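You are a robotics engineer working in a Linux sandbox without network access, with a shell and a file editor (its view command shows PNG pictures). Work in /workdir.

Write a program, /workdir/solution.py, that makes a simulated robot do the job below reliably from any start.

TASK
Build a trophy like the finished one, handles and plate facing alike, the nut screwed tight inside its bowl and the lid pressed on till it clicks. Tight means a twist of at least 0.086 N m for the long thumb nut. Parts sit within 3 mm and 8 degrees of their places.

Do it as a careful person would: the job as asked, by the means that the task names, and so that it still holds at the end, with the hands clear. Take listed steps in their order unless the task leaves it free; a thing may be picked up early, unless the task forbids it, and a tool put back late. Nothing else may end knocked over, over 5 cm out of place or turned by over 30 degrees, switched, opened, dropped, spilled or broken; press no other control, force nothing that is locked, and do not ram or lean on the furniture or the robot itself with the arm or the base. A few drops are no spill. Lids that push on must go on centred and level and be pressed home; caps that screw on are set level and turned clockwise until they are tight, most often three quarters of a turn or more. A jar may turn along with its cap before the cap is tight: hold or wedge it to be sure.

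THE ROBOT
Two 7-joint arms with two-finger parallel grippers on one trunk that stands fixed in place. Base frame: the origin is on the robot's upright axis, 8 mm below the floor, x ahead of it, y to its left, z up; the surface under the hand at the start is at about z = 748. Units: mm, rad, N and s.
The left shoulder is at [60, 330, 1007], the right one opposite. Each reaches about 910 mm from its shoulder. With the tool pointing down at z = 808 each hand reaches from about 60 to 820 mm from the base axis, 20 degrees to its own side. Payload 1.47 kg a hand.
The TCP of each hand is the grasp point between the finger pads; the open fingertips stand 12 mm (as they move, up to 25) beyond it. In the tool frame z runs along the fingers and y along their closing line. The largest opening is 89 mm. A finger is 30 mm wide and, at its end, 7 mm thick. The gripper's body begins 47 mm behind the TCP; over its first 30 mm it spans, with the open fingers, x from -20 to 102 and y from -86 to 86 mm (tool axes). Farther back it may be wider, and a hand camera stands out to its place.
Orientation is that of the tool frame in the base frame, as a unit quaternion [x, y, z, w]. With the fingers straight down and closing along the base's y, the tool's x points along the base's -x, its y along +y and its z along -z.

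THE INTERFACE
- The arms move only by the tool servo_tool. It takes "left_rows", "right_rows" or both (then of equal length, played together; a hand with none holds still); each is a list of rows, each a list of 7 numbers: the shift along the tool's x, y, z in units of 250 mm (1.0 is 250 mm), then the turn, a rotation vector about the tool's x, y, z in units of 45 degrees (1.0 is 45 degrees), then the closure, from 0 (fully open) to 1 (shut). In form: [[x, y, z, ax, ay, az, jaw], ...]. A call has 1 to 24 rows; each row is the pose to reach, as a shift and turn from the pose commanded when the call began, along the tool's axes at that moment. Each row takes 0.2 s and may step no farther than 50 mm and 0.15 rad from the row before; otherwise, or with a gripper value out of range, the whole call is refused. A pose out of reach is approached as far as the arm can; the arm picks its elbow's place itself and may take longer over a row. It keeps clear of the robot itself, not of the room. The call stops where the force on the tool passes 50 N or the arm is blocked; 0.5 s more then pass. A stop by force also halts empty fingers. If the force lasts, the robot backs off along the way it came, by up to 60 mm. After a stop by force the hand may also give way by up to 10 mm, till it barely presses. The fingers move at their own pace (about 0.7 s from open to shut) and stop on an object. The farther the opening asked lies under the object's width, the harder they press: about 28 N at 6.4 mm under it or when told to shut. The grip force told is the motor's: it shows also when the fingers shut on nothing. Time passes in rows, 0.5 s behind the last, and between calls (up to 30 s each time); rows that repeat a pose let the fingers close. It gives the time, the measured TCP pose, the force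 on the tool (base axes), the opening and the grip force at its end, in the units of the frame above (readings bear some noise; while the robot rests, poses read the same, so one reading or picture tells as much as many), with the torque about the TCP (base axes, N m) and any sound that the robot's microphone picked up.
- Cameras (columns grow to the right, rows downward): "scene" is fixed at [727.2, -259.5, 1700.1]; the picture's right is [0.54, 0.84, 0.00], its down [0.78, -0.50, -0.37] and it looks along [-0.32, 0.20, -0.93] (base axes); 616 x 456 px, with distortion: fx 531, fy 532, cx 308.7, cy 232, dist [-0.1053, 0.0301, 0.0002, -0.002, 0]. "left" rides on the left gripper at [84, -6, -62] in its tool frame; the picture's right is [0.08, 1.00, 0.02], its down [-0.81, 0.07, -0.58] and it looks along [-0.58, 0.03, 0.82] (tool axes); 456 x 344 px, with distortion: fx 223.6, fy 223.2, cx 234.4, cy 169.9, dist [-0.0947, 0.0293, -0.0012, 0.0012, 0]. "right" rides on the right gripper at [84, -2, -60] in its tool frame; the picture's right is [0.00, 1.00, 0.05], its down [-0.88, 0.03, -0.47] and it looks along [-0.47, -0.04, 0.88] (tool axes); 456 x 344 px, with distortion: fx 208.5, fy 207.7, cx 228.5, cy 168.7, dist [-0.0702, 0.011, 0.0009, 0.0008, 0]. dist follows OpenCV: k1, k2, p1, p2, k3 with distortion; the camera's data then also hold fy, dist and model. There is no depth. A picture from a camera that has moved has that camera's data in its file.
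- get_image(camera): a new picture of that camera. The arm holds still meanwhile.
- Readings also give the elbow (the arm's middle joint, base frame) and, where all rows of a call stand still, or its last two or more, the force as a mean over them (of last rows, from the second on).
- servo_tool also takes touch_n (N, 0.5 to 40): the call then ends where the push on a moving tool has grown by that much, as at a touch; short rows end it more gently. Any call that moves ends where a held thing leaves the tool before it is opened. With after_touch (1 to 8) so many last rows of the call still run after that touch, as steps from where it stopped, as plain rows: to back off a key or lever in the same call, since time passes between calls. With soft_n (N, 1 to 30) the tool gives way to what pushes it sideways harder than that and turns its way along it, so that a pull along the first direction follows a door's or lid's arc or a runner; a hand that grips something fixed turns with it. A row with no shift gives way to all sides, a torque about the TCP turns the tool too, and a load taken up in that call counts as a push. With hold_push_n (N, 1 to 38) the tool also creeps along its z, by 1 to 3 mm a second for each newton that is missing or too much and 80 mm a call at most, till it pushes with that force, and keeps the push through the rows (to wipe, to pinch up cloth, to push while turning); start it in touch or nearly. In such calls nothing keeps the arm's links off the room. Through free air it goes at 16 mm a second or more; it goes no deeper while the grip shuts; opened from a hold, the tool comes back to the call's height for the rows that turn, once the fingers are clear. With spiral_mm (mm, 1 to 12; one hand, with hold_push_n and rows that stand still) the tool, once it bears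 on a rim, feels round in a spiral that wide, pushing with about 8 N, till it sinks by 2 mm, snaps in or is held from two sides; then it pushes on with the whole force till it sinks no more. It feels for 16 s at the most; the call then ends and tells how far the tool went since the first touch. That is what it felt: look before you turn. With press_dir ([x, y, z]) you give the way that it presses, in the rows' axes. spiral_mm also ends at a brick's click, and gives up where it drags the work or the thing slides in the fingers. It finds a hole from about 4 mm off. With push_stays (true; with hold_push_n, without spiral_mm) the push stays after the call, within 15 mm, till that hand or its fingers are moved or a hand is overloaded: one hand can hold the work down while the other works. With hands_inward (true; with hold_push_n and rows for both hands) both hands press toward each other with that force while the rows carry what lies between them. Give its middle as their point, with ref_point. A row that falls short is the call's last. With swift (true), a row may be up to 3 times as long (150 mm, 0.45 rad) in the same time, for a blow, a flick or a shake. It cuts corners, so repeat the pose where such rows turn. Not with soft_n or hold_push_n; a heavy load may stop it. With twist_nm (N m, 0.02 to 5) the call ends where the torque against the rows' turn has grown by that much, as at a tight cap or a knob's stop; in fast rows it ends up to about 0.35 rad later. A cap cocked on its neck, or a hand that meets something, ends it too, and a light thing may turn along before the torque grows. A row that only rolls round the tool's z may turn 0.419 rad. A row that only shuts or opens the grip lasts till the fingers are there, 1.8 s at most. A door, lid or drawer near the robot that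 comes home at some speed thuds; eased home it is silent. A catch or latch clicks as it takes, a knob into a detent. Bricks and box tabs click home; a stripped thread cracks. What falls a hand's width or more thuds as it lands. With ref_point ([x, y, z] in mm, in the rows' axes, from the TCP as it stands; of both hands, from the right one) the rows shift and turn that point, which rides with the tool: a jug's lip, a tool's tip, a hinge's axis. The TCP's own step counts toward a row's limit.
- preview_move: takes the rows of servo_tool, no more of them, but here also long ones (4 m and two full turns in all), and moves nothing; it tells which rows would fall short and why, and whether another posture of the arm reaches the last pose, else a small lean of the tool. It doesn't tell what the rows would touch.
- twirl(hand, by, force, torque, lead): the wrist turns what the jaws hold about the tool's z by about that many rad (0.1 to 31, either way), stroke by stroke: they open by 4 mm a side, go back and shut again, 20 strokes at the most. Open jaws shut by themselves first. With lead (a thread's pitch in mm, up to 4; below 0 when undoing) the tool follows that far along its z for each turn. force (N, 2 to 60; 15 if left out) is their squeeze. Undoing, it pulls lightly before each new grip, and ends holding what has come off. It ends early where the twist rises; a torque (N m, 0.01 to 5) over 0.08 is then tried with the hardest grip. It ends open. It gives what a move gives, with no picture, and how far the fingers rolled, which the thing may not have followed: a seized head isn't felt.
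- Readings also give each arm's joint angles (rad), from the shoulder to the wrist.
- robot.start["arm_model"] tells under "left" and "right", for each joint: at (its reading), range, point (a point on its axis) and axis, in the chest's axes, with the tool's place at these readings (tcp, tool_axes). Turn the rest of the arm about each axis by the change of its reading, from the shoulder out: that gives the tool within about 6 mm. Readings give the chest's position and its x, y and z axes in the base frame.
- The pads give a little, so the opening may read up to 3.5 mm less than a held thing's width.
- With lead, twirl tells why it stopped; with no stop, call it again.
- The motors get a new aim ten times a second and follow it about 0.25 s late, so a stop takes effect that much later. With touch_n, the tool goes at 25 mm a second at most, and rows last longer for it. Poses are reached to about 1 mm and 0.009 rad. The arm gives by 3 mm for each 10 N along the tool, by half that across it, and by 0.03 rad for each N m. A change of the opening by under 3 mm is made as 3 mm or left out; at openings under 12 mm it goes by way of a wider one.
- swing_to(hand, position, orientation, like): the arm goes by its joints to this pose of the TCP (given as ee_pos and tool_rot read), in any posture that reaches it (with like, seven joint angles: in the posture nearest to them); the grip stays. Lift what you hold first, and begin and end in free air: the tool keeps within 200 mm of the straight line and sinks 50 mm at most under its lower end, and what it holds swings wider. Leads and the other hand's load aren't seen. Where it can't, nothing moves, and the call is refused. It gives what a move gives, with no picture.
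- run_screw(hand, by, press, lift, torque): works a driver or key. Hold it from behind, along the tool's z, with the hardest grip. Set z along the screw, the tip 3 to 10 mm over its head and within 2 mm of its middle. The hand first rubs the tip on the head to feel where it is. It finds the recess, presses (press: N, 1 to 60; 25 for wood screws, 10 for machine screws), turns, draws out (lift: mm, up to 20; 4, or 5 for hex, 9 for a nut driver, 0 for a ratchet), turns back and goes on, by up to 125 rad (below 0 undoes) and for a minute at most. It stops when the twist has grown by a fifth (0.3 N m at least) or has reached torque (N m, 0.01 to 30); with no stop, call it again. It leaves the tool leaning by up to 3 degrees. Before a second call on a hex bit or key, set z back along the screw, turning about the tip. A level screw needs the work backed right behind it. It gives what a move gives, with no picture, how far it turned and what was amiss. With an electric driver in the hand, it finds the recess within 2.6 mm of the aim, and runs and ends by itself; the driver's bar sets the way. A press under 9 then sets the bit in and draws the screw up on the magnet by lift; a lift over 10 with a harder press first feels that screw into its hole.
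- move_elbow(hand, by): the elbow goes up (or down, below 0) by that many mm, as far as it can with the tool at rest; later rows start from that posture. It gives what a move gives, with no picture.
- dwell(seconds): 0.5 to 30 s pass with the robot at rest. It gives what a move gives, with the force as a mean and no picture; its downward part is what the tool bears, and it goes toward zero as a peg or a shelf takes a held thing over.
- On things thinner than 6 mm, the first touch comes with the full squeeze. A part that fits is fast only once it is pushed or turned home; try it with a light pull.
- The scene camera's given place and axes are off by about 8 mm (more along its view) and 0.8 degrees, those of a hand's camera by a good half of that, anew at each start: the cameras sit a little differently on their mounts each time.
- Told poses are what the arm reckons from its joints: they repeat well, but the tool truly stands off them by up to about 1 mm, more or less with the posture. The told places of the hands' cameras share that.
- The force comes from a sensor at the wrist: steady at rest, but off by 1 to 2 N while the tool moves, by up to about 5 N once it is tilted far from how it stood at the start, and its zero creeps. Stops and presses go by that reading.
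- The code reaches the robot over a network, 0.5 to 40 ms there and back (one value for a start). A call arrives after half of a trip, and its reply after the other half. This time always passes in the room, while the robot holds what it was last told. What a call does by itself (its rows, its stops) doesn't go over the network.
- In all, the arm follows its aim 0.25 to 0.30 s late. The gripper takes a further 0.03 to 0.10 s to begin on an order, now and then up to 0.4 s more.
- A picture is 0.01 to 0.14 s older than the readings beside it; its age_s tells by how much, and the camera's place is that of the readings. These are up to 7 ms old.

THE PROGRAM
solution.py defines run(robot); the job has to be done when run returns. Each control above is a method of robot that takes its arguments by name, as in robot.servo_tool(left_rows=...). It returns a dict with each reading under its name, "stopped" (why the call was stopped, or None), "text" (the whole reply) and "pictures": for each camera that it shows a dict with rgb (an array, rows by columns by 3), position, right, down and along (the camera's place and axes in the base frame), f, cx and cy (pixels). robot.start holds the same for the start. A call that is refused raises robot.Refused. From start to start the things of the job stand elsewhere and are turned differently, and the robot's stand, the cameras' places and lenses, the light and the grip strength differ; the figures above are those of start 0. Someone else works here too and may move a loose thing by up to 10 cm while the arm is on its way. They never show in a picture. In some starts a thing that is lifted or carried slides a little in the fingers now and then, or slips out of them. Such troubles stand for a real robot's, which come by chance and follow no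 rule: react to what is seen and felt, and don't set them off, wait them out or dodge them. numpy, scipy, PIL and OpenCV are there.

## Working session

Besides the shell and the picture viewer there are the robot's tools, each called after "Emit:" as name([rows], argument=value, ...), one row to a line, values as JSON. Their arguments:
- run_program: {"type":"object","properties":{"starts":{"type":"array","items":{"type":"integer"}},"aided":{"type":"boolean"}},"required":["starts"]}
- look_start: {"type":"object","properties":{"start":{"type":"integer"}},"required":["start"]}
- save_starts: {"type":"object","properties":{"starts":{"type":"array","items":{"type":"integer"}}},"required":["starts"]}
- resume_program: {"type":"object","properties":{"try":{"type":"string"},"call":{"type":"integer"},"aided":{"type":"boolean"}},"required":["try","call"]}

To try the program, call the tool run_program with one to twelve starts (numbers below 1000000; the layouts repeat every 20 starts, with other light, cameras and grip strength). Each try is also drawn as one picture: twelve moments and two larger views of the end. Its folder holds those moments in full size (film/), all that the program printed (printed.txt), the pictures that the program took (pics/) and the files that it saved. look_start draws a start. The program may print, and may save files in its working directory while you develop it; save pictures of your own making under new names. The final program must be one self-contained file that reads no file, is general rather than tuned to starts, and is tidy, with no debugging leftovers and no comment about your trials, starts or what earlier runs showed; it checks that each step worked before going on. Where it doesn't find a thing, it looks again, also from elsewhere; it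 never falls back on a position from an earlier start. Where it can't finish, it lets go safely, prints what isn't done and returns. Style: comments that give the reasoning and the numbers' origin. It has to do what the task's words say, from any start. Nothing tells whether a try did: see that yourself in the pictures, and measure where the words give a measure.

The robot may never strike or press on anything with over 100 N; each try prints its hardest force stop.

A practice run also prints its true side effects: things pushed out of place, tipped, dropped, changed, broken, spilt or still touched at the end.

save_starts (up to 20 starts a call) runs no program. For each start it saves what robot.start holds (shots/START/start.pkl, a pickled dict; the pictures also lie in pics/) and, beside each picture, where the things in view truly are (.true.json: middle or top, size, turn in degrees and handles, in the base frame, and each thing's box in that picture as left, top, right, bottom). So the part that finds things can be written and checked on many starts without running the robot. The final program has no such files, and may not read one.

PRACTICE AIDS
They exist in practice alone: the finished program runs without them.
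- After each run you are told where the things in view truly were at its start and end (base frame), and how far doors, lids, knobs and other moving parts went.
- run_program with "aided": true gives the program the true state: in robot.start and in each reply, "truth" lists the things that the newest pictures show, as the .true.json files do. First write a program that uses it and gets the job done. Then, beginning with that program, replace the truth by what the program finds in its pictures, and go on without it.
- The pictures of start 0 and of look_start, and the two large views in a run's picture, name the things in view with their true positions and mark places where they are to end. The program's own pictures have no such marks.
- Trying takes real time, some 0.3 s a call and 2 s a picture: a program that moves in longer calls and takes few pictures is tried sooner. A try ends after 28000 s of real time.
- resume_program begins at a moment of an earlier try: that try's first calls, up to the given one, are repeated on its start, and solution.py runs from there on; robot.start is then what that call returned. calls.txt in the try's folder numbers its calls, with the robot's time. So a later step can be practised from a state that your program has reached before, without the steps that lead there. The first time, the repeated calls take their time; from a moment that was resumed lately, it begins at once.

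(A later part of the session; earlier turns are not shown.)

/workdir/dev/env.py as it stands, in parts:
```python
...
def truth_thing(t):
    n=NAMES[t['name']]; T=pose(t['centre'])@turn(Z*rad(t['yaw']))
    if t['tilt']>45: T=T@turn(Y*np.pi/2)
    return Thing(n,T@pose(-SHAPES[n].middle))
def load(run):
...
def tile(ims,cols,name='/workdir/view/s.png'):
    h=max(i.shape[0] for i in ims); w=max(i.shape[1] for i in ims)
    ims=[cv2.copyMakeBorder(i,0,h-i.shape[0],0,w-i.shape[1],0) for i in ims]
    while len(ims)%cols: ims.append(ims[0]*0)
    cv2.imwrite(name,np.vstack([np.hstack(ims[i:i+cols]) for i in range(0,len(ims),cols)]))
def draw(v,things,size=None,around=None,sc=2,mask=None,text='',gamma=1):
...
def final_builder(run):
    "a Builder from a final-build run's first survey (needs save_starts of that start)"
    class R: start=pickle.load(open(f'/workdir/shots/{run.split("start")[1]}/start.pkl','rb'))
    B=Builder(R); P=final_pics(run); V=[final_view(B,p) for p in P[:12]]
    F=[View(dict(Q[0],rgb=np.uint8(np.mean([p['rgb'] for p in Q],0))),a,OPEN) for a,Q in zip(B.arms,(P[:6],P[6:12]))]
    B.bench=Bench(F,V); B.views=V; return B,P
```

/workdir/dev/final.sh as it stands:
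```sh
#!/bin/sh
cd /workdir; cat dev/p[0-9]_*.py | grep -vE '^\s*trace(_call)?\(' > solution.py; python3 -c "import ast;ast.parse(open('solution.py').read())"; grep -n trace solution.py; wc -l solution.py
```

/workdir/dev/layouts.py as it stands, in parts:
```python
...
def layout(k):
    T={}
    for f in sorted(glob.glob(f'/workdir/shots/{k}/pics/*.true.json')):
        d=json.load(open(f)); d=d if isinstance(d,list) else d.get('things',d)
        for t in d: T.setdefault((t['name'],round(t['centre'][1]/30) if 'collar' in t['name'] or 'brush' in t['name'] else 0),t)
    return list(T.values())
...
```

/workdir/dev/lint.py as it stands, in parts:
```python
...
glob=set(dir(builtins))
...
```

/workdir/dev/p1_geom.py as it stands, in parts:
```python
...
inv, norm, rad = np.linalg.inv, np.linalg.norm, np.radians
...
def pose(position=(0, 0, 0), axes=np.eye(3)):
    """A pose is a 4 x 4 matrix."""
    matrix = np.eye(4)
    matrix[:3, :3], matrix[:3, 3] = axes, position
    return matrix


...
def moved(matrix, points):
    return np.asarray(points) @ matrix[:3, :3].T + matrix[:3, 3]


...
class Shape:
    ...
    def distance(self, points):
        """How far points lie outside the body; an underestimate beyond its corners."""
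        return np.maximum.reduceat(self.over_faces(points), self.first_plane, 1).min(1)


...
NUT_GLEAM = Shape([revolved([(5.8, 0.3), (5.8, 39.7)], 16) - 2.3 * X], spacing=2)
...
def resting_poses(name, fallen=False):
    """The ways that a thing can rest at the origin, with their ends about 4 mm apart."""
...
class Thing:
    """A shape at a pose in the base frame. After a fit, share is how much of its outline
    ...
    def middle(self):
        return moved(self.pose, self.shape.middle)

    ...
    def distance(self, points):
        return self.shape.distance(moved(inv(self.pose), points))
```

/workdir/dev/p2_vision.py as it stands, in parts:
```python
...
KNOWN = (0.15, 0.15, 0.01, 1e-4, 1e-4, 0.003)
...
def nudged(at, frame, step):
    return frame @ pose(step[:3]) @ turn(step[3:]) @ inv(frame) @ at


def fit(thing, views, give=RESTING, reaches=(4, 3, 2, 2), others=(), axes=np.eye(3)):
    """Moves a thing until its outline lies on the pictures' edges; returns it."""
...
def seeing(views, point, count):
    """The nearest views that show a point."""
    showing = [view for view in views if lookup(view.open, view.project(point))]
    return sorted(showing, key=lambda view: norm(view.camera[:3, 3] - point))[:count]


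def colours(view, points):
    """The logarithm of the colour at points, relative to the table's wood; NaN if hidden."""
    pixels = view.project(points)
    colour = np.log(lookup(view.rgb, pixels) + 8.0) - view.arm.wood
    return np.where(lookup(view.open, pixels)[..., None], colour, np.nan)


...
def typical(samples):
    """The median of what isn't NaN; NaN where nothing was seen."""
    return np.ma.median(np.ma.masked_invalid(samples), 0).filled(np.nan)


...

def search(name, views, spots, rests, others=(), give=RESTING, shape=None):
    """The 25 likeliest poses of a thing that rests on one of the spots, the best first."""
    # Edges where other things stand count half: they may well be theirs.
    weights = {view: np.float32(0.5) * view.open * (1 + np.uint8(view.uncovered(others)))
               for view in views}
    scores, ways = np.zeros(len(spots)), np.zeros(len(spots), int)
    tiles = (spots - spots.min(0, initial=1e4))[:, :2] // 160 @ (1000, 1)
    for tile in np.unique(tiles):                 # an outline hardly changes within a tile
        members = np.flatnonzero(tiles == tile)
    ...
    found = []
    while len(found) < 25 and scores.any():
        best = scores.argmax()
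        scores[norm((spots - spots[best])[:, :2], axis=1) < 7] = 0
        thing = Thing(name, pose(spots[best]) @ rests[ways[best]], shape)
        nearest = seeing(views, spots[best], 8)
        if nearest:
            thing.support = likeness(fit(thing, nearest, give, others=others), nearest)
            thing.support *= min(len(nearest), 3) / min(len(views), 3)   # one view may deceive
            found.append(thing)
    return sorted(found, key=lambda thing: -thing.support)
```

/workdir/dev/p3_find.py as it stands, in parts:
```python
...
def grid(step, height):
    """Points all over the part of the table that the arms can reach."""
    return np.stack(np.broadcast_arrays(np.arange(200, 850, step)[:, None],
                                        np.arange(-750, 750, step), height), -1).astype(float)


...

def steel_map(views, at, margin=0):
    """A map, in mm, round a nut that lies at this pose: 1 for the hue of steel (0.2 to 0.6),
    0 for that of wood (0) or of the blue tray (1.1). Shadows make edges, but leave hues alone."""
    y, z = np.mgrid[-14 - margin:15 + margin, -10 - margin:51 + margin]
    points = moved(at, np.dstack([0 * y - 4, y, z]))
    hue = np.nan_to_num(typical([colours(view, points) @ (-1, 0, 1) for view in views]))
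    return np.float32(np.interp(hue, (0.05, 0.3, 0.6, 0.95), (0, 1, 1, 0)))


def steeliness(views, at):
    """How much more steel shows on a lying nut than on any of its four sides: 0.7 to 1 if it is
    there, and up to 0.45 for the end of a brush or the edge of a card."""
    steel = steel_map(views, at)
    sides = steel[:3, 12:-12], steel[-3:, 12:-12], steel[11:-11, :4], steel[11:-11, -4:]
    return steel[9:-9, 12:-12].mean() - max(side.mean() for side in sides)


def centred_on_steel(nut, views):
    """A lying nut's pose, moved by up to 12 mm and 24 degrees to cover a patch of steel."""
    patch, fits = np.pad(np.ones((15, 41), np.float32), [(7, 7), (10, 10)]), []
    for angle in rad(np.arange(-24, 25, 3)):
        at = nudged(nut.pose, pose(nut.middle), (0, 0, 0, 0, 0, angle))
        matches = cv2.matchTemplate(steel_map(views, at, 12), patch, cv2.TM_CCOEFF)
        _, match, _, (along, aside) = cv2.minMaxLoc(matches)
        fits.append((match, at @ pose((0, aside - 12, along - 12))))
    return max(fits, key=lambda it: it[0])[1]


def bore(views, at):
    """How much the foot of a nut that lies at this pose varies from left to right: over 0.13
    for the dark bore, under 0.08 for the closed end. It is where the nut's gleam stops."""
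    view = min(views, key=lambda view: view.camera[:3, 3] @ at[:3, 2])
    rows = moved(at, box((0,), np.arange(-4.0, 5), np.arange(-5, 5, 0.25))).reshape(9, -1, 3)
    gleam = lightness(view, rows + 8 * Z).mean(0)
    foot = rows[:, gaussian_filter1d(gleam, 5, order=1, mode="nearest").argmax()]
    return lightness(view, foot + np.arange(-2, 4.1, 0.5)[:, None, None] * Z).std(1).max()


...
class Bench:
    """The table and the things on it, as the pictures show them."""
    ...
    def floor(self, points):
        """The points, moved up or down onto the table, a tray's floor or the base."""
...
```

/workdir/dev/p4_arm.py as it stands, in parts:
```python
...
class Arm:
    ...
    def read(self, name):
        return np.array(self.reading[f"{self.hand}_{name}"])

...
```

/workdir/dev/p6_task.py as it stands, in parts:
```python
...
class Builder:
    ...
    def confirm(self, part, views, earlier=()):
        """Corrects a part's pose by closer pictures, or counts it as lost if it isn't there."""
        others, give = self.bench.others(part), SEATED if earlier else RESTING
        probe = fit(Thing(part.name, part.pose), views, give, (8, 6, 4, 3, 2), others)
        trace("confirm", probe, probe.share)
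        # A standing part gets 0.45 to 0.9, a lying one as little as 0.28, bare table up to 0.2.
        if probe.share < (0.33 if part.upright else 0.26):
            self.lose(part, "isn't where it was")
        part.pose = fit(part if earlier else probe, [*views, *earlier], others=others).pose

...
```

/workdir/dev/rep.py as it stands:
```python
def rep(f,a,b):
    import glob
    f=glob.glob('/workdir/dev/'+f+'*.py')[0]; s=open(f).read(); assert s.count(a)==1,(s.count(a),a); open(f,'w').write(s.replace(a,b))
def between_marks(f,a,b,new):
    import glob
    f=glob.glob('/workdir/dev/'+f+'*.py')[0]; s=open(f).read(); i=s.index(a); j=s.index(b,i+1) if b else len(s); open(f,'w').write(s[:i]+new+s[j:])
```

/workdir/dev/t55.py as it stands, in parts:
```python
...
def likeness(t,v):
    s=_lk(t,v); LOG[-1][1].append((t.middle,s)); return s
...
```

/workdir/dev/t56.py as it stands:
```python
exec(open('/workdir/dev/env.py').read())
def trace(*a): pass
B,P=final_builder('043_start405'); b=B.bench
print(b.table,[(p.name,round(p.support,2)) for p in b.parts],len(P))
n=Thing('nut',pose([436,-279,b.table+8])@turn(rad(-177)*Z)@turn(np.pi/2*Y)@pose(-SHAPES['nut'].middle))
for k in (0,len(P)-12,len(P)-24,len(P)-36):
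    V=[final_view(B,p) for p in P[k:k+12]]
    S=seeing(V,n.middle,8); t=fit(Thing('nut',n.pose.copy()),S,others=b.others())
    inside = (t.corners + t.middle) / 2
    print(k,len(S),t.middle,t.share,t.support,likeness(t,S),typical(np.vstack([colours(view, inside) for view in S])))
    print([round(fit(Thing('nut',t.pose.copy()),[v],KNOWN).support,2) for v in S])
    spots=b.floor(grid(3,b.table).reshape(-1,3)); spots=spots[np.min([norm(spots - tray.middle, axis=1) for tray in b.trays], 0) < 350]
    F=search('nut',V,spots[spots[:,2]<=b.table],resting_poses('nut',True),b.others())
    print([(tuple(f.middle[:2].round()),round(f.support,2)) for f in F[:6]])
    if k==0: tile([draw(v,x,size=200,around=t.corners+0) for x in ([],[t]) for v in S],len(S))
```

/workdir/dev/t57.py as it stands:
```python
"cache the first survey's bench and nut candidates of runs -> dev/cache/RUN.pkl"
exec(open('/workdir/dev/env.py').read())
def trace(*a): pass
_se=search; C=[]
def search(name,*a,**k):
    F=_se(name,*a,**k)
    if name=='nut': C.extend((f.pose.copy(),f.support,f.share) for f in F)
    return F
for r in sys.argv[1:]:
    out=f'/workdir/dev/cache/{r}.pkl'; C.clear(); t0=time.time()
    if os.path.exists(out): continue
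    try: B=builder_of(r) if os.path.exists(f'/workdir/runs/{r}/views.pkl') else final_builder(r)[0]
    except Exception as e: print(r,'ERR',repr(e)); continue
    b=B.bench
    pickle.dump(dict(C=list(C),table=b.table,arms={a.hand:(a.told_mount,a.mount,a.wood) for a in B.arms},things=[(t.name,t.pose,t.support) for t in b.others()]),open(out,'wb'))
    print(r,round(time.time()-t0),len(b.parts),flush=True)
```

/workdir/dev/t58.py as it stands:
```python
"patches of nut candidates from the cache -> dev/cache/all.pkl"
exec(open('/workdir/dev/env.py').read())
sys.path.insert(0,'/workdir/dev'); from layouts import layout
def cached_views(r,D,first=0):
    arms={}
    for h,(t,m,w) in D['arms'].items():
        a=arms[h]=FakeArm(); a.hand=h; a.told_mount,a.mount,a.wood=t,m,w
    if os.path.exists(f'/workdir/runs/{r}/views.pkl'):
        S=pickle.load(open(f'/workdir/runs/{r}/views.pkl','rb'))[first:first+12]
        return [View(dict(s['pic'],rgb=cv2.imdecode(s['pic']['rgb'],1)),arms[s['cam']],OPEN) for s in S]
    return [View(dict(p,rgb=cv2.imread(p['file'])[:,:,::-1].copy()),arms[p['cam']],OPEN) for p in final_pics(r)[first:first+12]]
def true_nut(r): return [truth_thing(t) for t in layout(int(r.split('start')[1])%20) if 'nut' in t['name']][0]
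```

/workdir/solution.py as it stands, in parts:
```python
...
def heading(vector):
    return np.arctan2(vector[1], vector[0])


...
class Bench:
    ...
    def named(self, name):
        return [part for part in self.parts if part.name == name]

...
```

```bash
cd /workdir; export OMP_NUM_THREADS=1 OPENBLAS_NUM_THREADS=1; grep -n "^def search\|def confirm" dev/p*.py; python3 - <<'E'
import sys,re,glob; sys.path.insert(0,'/workdir/dev')
from rep import rep
f=glob.glob('/workdir/dev/p3_*.py')[0]; s=open(f).read()
a=s.index('def steel_map'); b=s.index('def bore'); open(f,'w').write(s[:a]+s[b:])
ps='p3' if 'def search' in s else 'p2'
rep(ps,'''def search(name, views''','''def steel_map(views, at, margin=0):
    """A map, in mm, round a nut that lies at this pose: 1 for the hue of steel (0.2 to 0.6),
    0 for that of wood (0) or of the blue tray (1.1). Shadows make edges, but leave hues alone."""
    y, z = np.mgrid[-14 - margin:15 + margin, -10 - margin:51 + margin]
    points = moved(at, np.dstack([0 * y - 4, y, z]))
    hue = np.nan_to_num(typical([colours(view, points) @ (-1, 0, 1) for view in views]))
    return np.float32(np.interp(hue, (0.05, 0.3, 0.6, 0.95), (0, 1, 1, 0)))


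def steeliness(views, at):
    """How much more steel shows on a lying nut than on any of its four sides: 0.7 to 1 if it is
    there, and up to 0.45 for the end of a brush or the edge of a card."""
    steel = steel_map(views, at)
    sides = steel[:3, 12:-12], steel[-3:, 12:-12], steel[11:-11, :4], steel[11:-11, -4:]
    return steel[9:-9, 12:-12].mean() - max(side.mean() for side in sides)


def judge_by_hue(nut, views):
    """A lying nut's edges are as faint as its shadow's. So it is moved onto a patch of steel
    within 12 mm and 24 degrees, and doubted if there is none."""
    patch, fits = np.pad(np.ones((15, 41), np.float32), [(7, 7), (10, 10)]), []
    for angle in rad(np.arange(-24, 25, 3)):
        at = nudged(nut.pose, pose(nut.middle), (0, 0, 0, 0, 0, angle))
        matches = cv2.matchTemplate(steel_map(views, at, 12), patch, cv2.TM_CCOEFF)
        _, match, _, (along, aside) = cv2.minMaxLoc(matches)
        fits.append((match, at @ pose((0, aside - 12, along - 12))))
    _, at = max(fits, key=lambda it: it[0])
    if steeliness(views, at) > 0.52:
        nut.pose, nut.support = at, nut.support + 0.2
    else:
        nut.support -= 0.1


def search(name, views''')
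rep(ps,'''            thing.support *= min(len(nearest), 3)''','''            if thing.looks is NUT_GLEAM and thing.support > 0.2:
                judge_by_hue(thing, nearest)
            thing.support *= min(len(nearest), 3)''')
rep('p6','''        # A standing part gets 0.45 to 0.9, a lying''','''        if part.looks is NUT_GLEAM:
            probe.share += 0.3 * steeliness(views, probe.pose)
        # A standing part gets 0.45 to 0.9, a lying''')
E
cat > dev/t71.py <<'E'
"nut search on cached benches, with the candidates of the cache"
exec(open('/workdir/dev/t58.py').read())
o=[]
for f in sorted(glob.glob('/workdir/dev/cache/0*.pkl')):
    r=os.path.basename(f)[:-4]
    if r[:3] not in sys.argv[1:]: continue
    D=pickle.load(open(f,'rb')); V=cached_views(r,D); n=true_nut(r); L=[]
    O=[Thing(a,b) for a,b,c in D['things'] if a!='nut']
    for at,sup,sh in D['C']:
        t=Thing('nut',at); t.support=sup; S=seeing(V,t.middle,8)
        if t.looks is NUT_GLEAM and sup>0.2 and S: judge_by_hue(t,S)
        if all(o.distance(t.middle[None])>0 for o in O): L.append(t)
    b=max(L,key=lambda t:t.support); e=lambda t:norm((t.middle-n.middle)[:2])
    print(r[9:],'%.2f e%.1f a%.0f /%.2f'%(b.support,e(b),np.degrees(np.arccos(min(1,abs(b.pose[:3,2]@n.pose[:3,2])))),max(t.support for t in L if e(t)>8)),end='; ',flush=True)
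E
python3 dev/t71.py 021 024 032 033 036 038 041; echo; cat dev/t57.log
```

```text
dev/p2_vision.py:246:def search(name, views, spots, rests, others=(), give=RESTING, shape=None):
dev/p6_task.py:102:    def confirm(self, part, views, earlier=()):
63 0.85 e2.0 a2 /0.24; 64 0.62 e0.9 a0 /0.20; 65 0.57 e0.5 a1 /0.20; 68 0.81 e2.7 a0 /0.22; 69 0.74 e1.0 a1 /0.23; 71 0.62 e1.1 a1 /0.29; 75 0.72 e1.7 a0 /0.19; 78 0.60 e0.7 a0 /0.29; 100 0.85 e1.1 a1 /0.18; 101 0.67 e0.2 a3 /0.24; 102 0.76 e0.8 a2 /0.19; 103 0.73 e2.3 a2 /0.21; 104 0.61 e0.5 a0 /0.18; 107 0.76 e1.0 a2 /0.20; 109 0.72 e1.8 a1 /0.20; 111 0.73 e2.2 a1 /0.21; 112 0.89 e1.3 a1 /0.26; 119 0.98 e2.5 a1 /0.28; 120 0.97 e1.3 a1 /0.24; 121 0.70 e1.4 a1 /0.27; 122 0.81 e2.3 a2 /0.24; 123 0.79 e1.2 a2 /0.20; 124 0.64 e0.9 a1 /0.20; 126 0.64 e1.3 a0 /0.21; 130 0.78 e1.4 a2 /0.20; 132 0.78 e0.9 a1 /0.27; 134 0.56 e0.9 a0 /0.17; 135 0.73 e1.1 a1 /0.25; 136 0.81 e1.3 a0 /0.25; 138 0.63 e0.3 a1 /0.22; 134 0.59 e0.8 a0 /0.19; 140 0.80 e1.1 a0 /0.20; 145 0.63 e0.8 a2 /0.19; 147 0.73 e1.1 a0 /0.24; 148 0.83 e1.5 a1 /0.24; 149 0.73 e1.4 a1 /0.19; 151 0.76 e1.3 a1 /0.23; 153 0.55 e2.3 a2 /0.31; 154 0.64 e1.1 a0 /0.19; 157 0.81 e0.5 a1 /0.23; 159 0.98 e2.9 a2 /0.23; 200 0.90 e1.2 a0 /0.20; 201 0.66 e0.7 a1 /0.21; 202 0.79 e1.0 a0 /0.21; 203 0.69 e2.6 a1 /0.18; 204 0.62 e2.0 a2 /0.18; 205 0.63 e1.1 a3 /0.20; 206 0.57 e2.3 a0 /0.28; 207 0.79 e0.7 a1 /0.24; 208 0.87 e1.9 a1 /0.28; 209 0.71 e0.8 a2 /0.19; 210 0.72 e1.8 a1 /0.21; 211 0.66 e0.8 a0 /0.31; 212 0.76 e0.9 a1 /0.31; 213 0.60 e1.2 a3 /0.33; 214 0.58 e1.7 a0 /0.19; 215 0.69 e2.1 a0 /0.23; 219 0.96 e3.2 a7 /0.25; 
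043_start400 90 9
043_start401 79 9
```

```bash
cd /workdir; export OMP_NUM_THREADS=1 OPENBLAS_NUM_THREADS=1; python3 - <<'E'
import pickle,glob,collections,numpy as np
R=collections.defaultdict(list)
for f in sorted(glob.glob('/workdir/dev/cache/0*.pkl')):
    for n,p,s in pickle.load(open(f,'rb'))['things']: R[n].append((round(float(s),2),f[-7:-4]))
for n,L in R.items(): print(n,len(L),sorted(L)[:7],np.median([s for s,_ in L]))
E
ls dev/t55*; cat dev/t55*.log 2>/dev/null | head -60 | cut -c1-220
```

```text
red tray 60 [(0.6, '200'), (0.61, '120'), (0.61, '149'), (0.62, '100'), (0.62, '140'), (0.64, '214'), (0.65, '112')] 0.69
blue tray 60 [(0.59, 't64'), (0.6, '122'), (0.6, '203'), (0.61, '202'), (0.61, '219'), (0.61, 't78'), (0.62, '151')] 0.67
keep-out 60 [(0.0, '100'), (0.0, '101'), (0.0, '102'), (0.0, '103'), (0.0, '104'), (0.0, '107'), (0.0, '109')] 0.0
base 60 [(0.5, '100'), (0.54, '214'), (0.56, '140'), (0.56, '159'), (0.56, '208'), (0.57, '157'), (0.57, '200')] 0.62
bowl 60 [(0.5, '203'), (0.52, 't64'), (0.54, '107'), (0.54, '120'), (0.54, 't71'), (0.56, '101'), (0.56, '140')] 0.63
lid 60 [(0.45, '140'), (0.49, 't78'), (0.52, '101'), (0.52, '111'), (0.52, '203'), (0.53, '100'), (0.56, '200')] 0.65
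plinth 60 [(0.72, '149'), (0.76, 't78'), (0.77, '153'), (0.78, '101'), (0.79, '200'), (0.8, '203'), (0.8, '401')] 0.84
column 60 [(0.77, '104'), (0.78, 't64'), (0.8, '124'), (0.8, '204'), (0.8, '205'), (0.82, '100'), (0.82, '120')] 0.86
collar 120 [(0.67, '202'), (0.71, '205'), (0.72, '124'), (0.74, '122'), (0.74, '157'), (0.75, '102'), (0.76, 't64')] 0.86
stem 60 [(0.49, '202'), (0.53, '122'), (0.53, 't64'), (0.56, '124'), (0.58, '102'), (0.6, '157'), (0.6, '214')] 0.665
plate 59 [(0.52, '149'), (0.54, '107'), (0.54, '135'), (0.54, 't65'), (0.55, '153'), (0.56, '130'), (0.56, '148')] 0.66
nut 58 [(0.42, 't64'), (0.43, '205'), (0.45, '104'), (0.45, '204'), (0.46, '101'), (0.46, '153'), (0.46, '201')] 0.595
dev/t55.py
```

```bash
cd /workdir; export OMP_NUM_THREADS=1 OPENBLAS_NUM_THREADS=1; python3 - <<'E'
import pickle,glob
for f in sorted(glob.glob('/workdir/dev/cache/0*.pkl')):
    n=[t[0] for t in pickle.load(open(f,'rb'))['things']]
    if 'plate' not in n or 'nut' not in n: print(f,'plate' in n,'nut' in n)
E
sh dev/final.sh; python3 dev/lint.py; awk 'length>100' solution.py; python3 dev/t56.py 2>&1 | sed 's/np.float64//g'
```

```text
/workdir/dev/cache/021_start65.pkl True False
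/workdir/dev/cache/021_start78.pkl True False
/workdir/dev/cache/038_start210.pkl False True
1839 solution.py
unused global run
undefined? corner inner
undefined? corner outer
738.0045725425312 [('bowl', (0.5)), ('lid', (0.61)), ('plinth', (0.81)), ('column', (0.77)), ('collar', (0.84)), ('collar', (0.78)), ('stem', (0.54)), ('plate', (0.55)), ('nut', (0.38))] 211
0 8 [ 437.05 -275.51  746.  ] 0.29203737483851294 0.2885790503586253 0.2885790503586253 [-0.16 -0.06  0.04]
[(0.23), (0.3), (0.36), (0.4), (0.32), (0.25), (0.29), (0.09)]
[(((813.0), (325.0)), (0.21)), (((700.0), (-272.0)), (0.2)), (((566.0), (-140.0)), (0.19)), (((634.0), (-98.0)), (0.19)), (((683.0), (311.0)), (0.18)), (((700.0), (412.0)), (0.18))]
199 8 [ 436.58 -277.82  746.  ] 0.2796746701655784 0.2880991479191383 0.2880991479191383 [-0.11  0.04  0.15]
[(0.34), (0.38), (0.29), (0.28), (0.26), (0.3), (0.32), (0.24)]
[(((812.0), (324.0)), (0.31)), (((721.0), (243.0)), (0.3)), (((701.0), (411.0)), (0.24)), (((647.0), (-407.0)), (0.19)), (((634.0), (-98.0)), (0.19)), (((630.0), (-155.0)), (0.17))]
187 8 [ 436.69 -279.09  746.  ] 0.29716346272643746 0.32778534723774555 0.32778534723774555 [-0.05  0.09  0.18]
[(0.4), (0.27), (0.31), (0.32), (0.25), (0.38), (0.2), (0.15)]
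[(((688.0), (429.0)), (0.24)), (((765.0), (368.0)), (0.2)), (((687.0), (-111.0)), (0.2)), (((590.0), (-293.0)), (0.18)), (((774.0), (376.0)), (0.18)), (((702.0), (414.0)), (0.18))]
175 7 [ 437.16 -275.05  746.  ] 0.2950214173704399 0.2899841025244452 0.2899841025244452 [-0.22 -0.11 -0.02]
[(0.19), (0.31), (0.29), (0.21), (0.44), (0.34), (0.02)]
[(((811.0), (322.0)), (0.36)), (((809.0), (321.0)), (0.36)), (((720.0), (243.0)), (0.23)), (((770.0), (364.0)), (0.19)), (((591.0), (-295.0)), (0.18)), (((575.0), (-195.0)), (0.18))]
```

```bash
cd /workdir; export OMP_NUM_THREADS=1 OPENBLAS_NUM_THREADS=1; pkill -f t57.py; python3 - <<'E'
import sys; sys.path.insert(0,'/workdir/dev')
from rep import rep
rep('p3','''            fit(thing, seeing(views, thing.middle, 8))

    def others''','''            refine = judge_by_hue if thing.looks is NUT_GLEAM else fit
            refine(thing, seeing(views, thing.middle, 8))

    def others''')
E
cat runs/038_start210/printed.txt
cat > dev/t72.py <<'E'
exec(open('/workdir/dev/t58.py').read())
def trace(*a): pass
r='038_start210'; D=pickle.load(open(f'/workdir/dev/cache/{r}.pkl','rb'))
p=[truth_thing(t) for t in layout(10) if 'plate' in t['name']][0]; p.pose[2,3]=D['table']+4
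O=[Thing(a,b) for a,b,c in D['things']]; b=Bench.__new__(Bench); b.table=D['table']; b.trays=O[:2]; b.base=[o for o in O if o.name=='base'][0]
for first in (0,12):
    V=cached_views(r,D,first); S=seeing(V,p.middle,8); t=fit(Thing('plate',p.pose.copy()),S,others=O)
    print(p.middle,t.middle,t.share,t.support,likeness(t,S),[round(float(fit(Thing('plate',t.pose.copy()),[v],KNOWN,others=O).support),2) for v in S])
    spots=b.floor(grid(3,b.table).reshape(-1,3))
    print([(f.middle[:2].round(),round(float(f.support),2)) for f in search('plate',V,spots[spots[:,2]>b.table],resting_poses('plate'),O)[:5]])
    if first==0: tile([draw(v,x,size=200,around=t.corners+0) for x in ([],[t]) for v in S],len(S))
E
python3 dev/t72.py
```

```text
Setback with the nut: the nut isn't where it was
The trophy is built: the nut is tight and the lid has clicked.
[ 502.   -315.    754.79] [ 502.11 -315.02  754.79] 0.6202981647902028 0.4566479432182434 0.4566479432182434 [0.28, 0.42, 0.48, 0.46, 0.44, 0.13, 0.45]
[(array([ 502., -315.]), 0.48), (array([ 503., -321.]), 0.31), (array([ 496., -314.]), 0.31), (array([ 512., -313.]), 0.26), (array([ 507., -329.]), 0.24)]
[ 502.   -315.    754.79] [ 502.62 -313.82  754.79] 0.5564090214379002 0.4666433132251908 0.4666433132251908 [0.06, 0.36, 0.48, 0.48, 0.29, 0.45, 0.53]
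[(array([ 503., -314.]), 0.47), (array([ 502., -316.]), 0.42), (array([ 512., -312.]), 0.27), (array([ 493., -313.]), 0.25), (array([ 503., -307.]), 0.25)]
```

View /workdir/view/s.png

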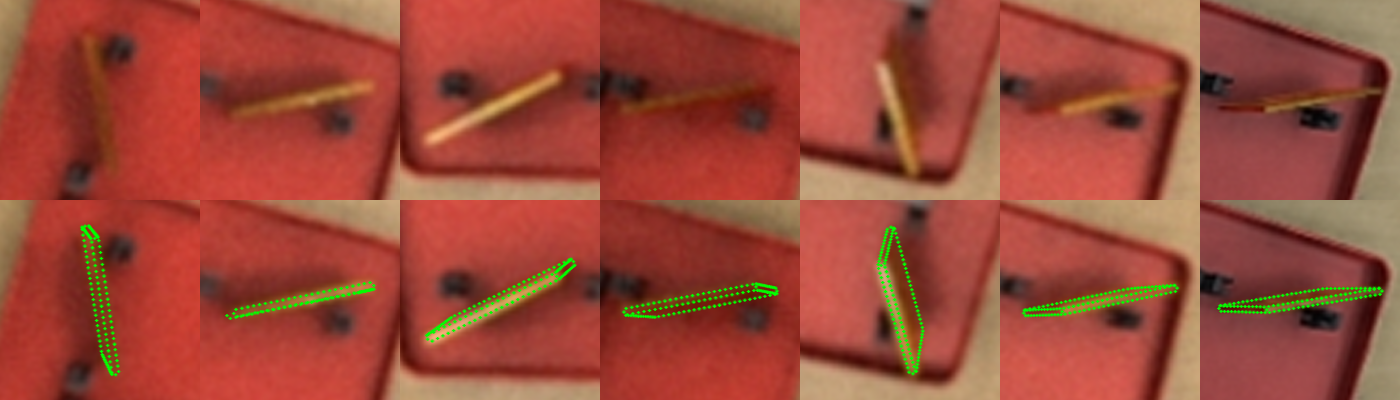

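```bash
cd /workdir; export OMP_NUM_THREADS=1 OPENBLAS_NUM_THREADS=1; sh dev/final.sh; python3 dev/lint.py; awk 'length>100' solution.py; cp solution.py dev/solution_044.py; python3 - <<'E'
exec(open('/workdir/dev/env.py').read())
def trace(*a): pass
B,P=final_builder('043_start405'); n=B.bench.named('nut')[0]; print(n.middle,np.degrees(heading(n.pose[:3,2])),n.support)
E
```

```text
1840 solution.py
unused global run
undefined? corner inner
undefined? corner outer
[ 436.44 -278.78  746.  ] 2.1503969681527746 0.7749797500056814
```

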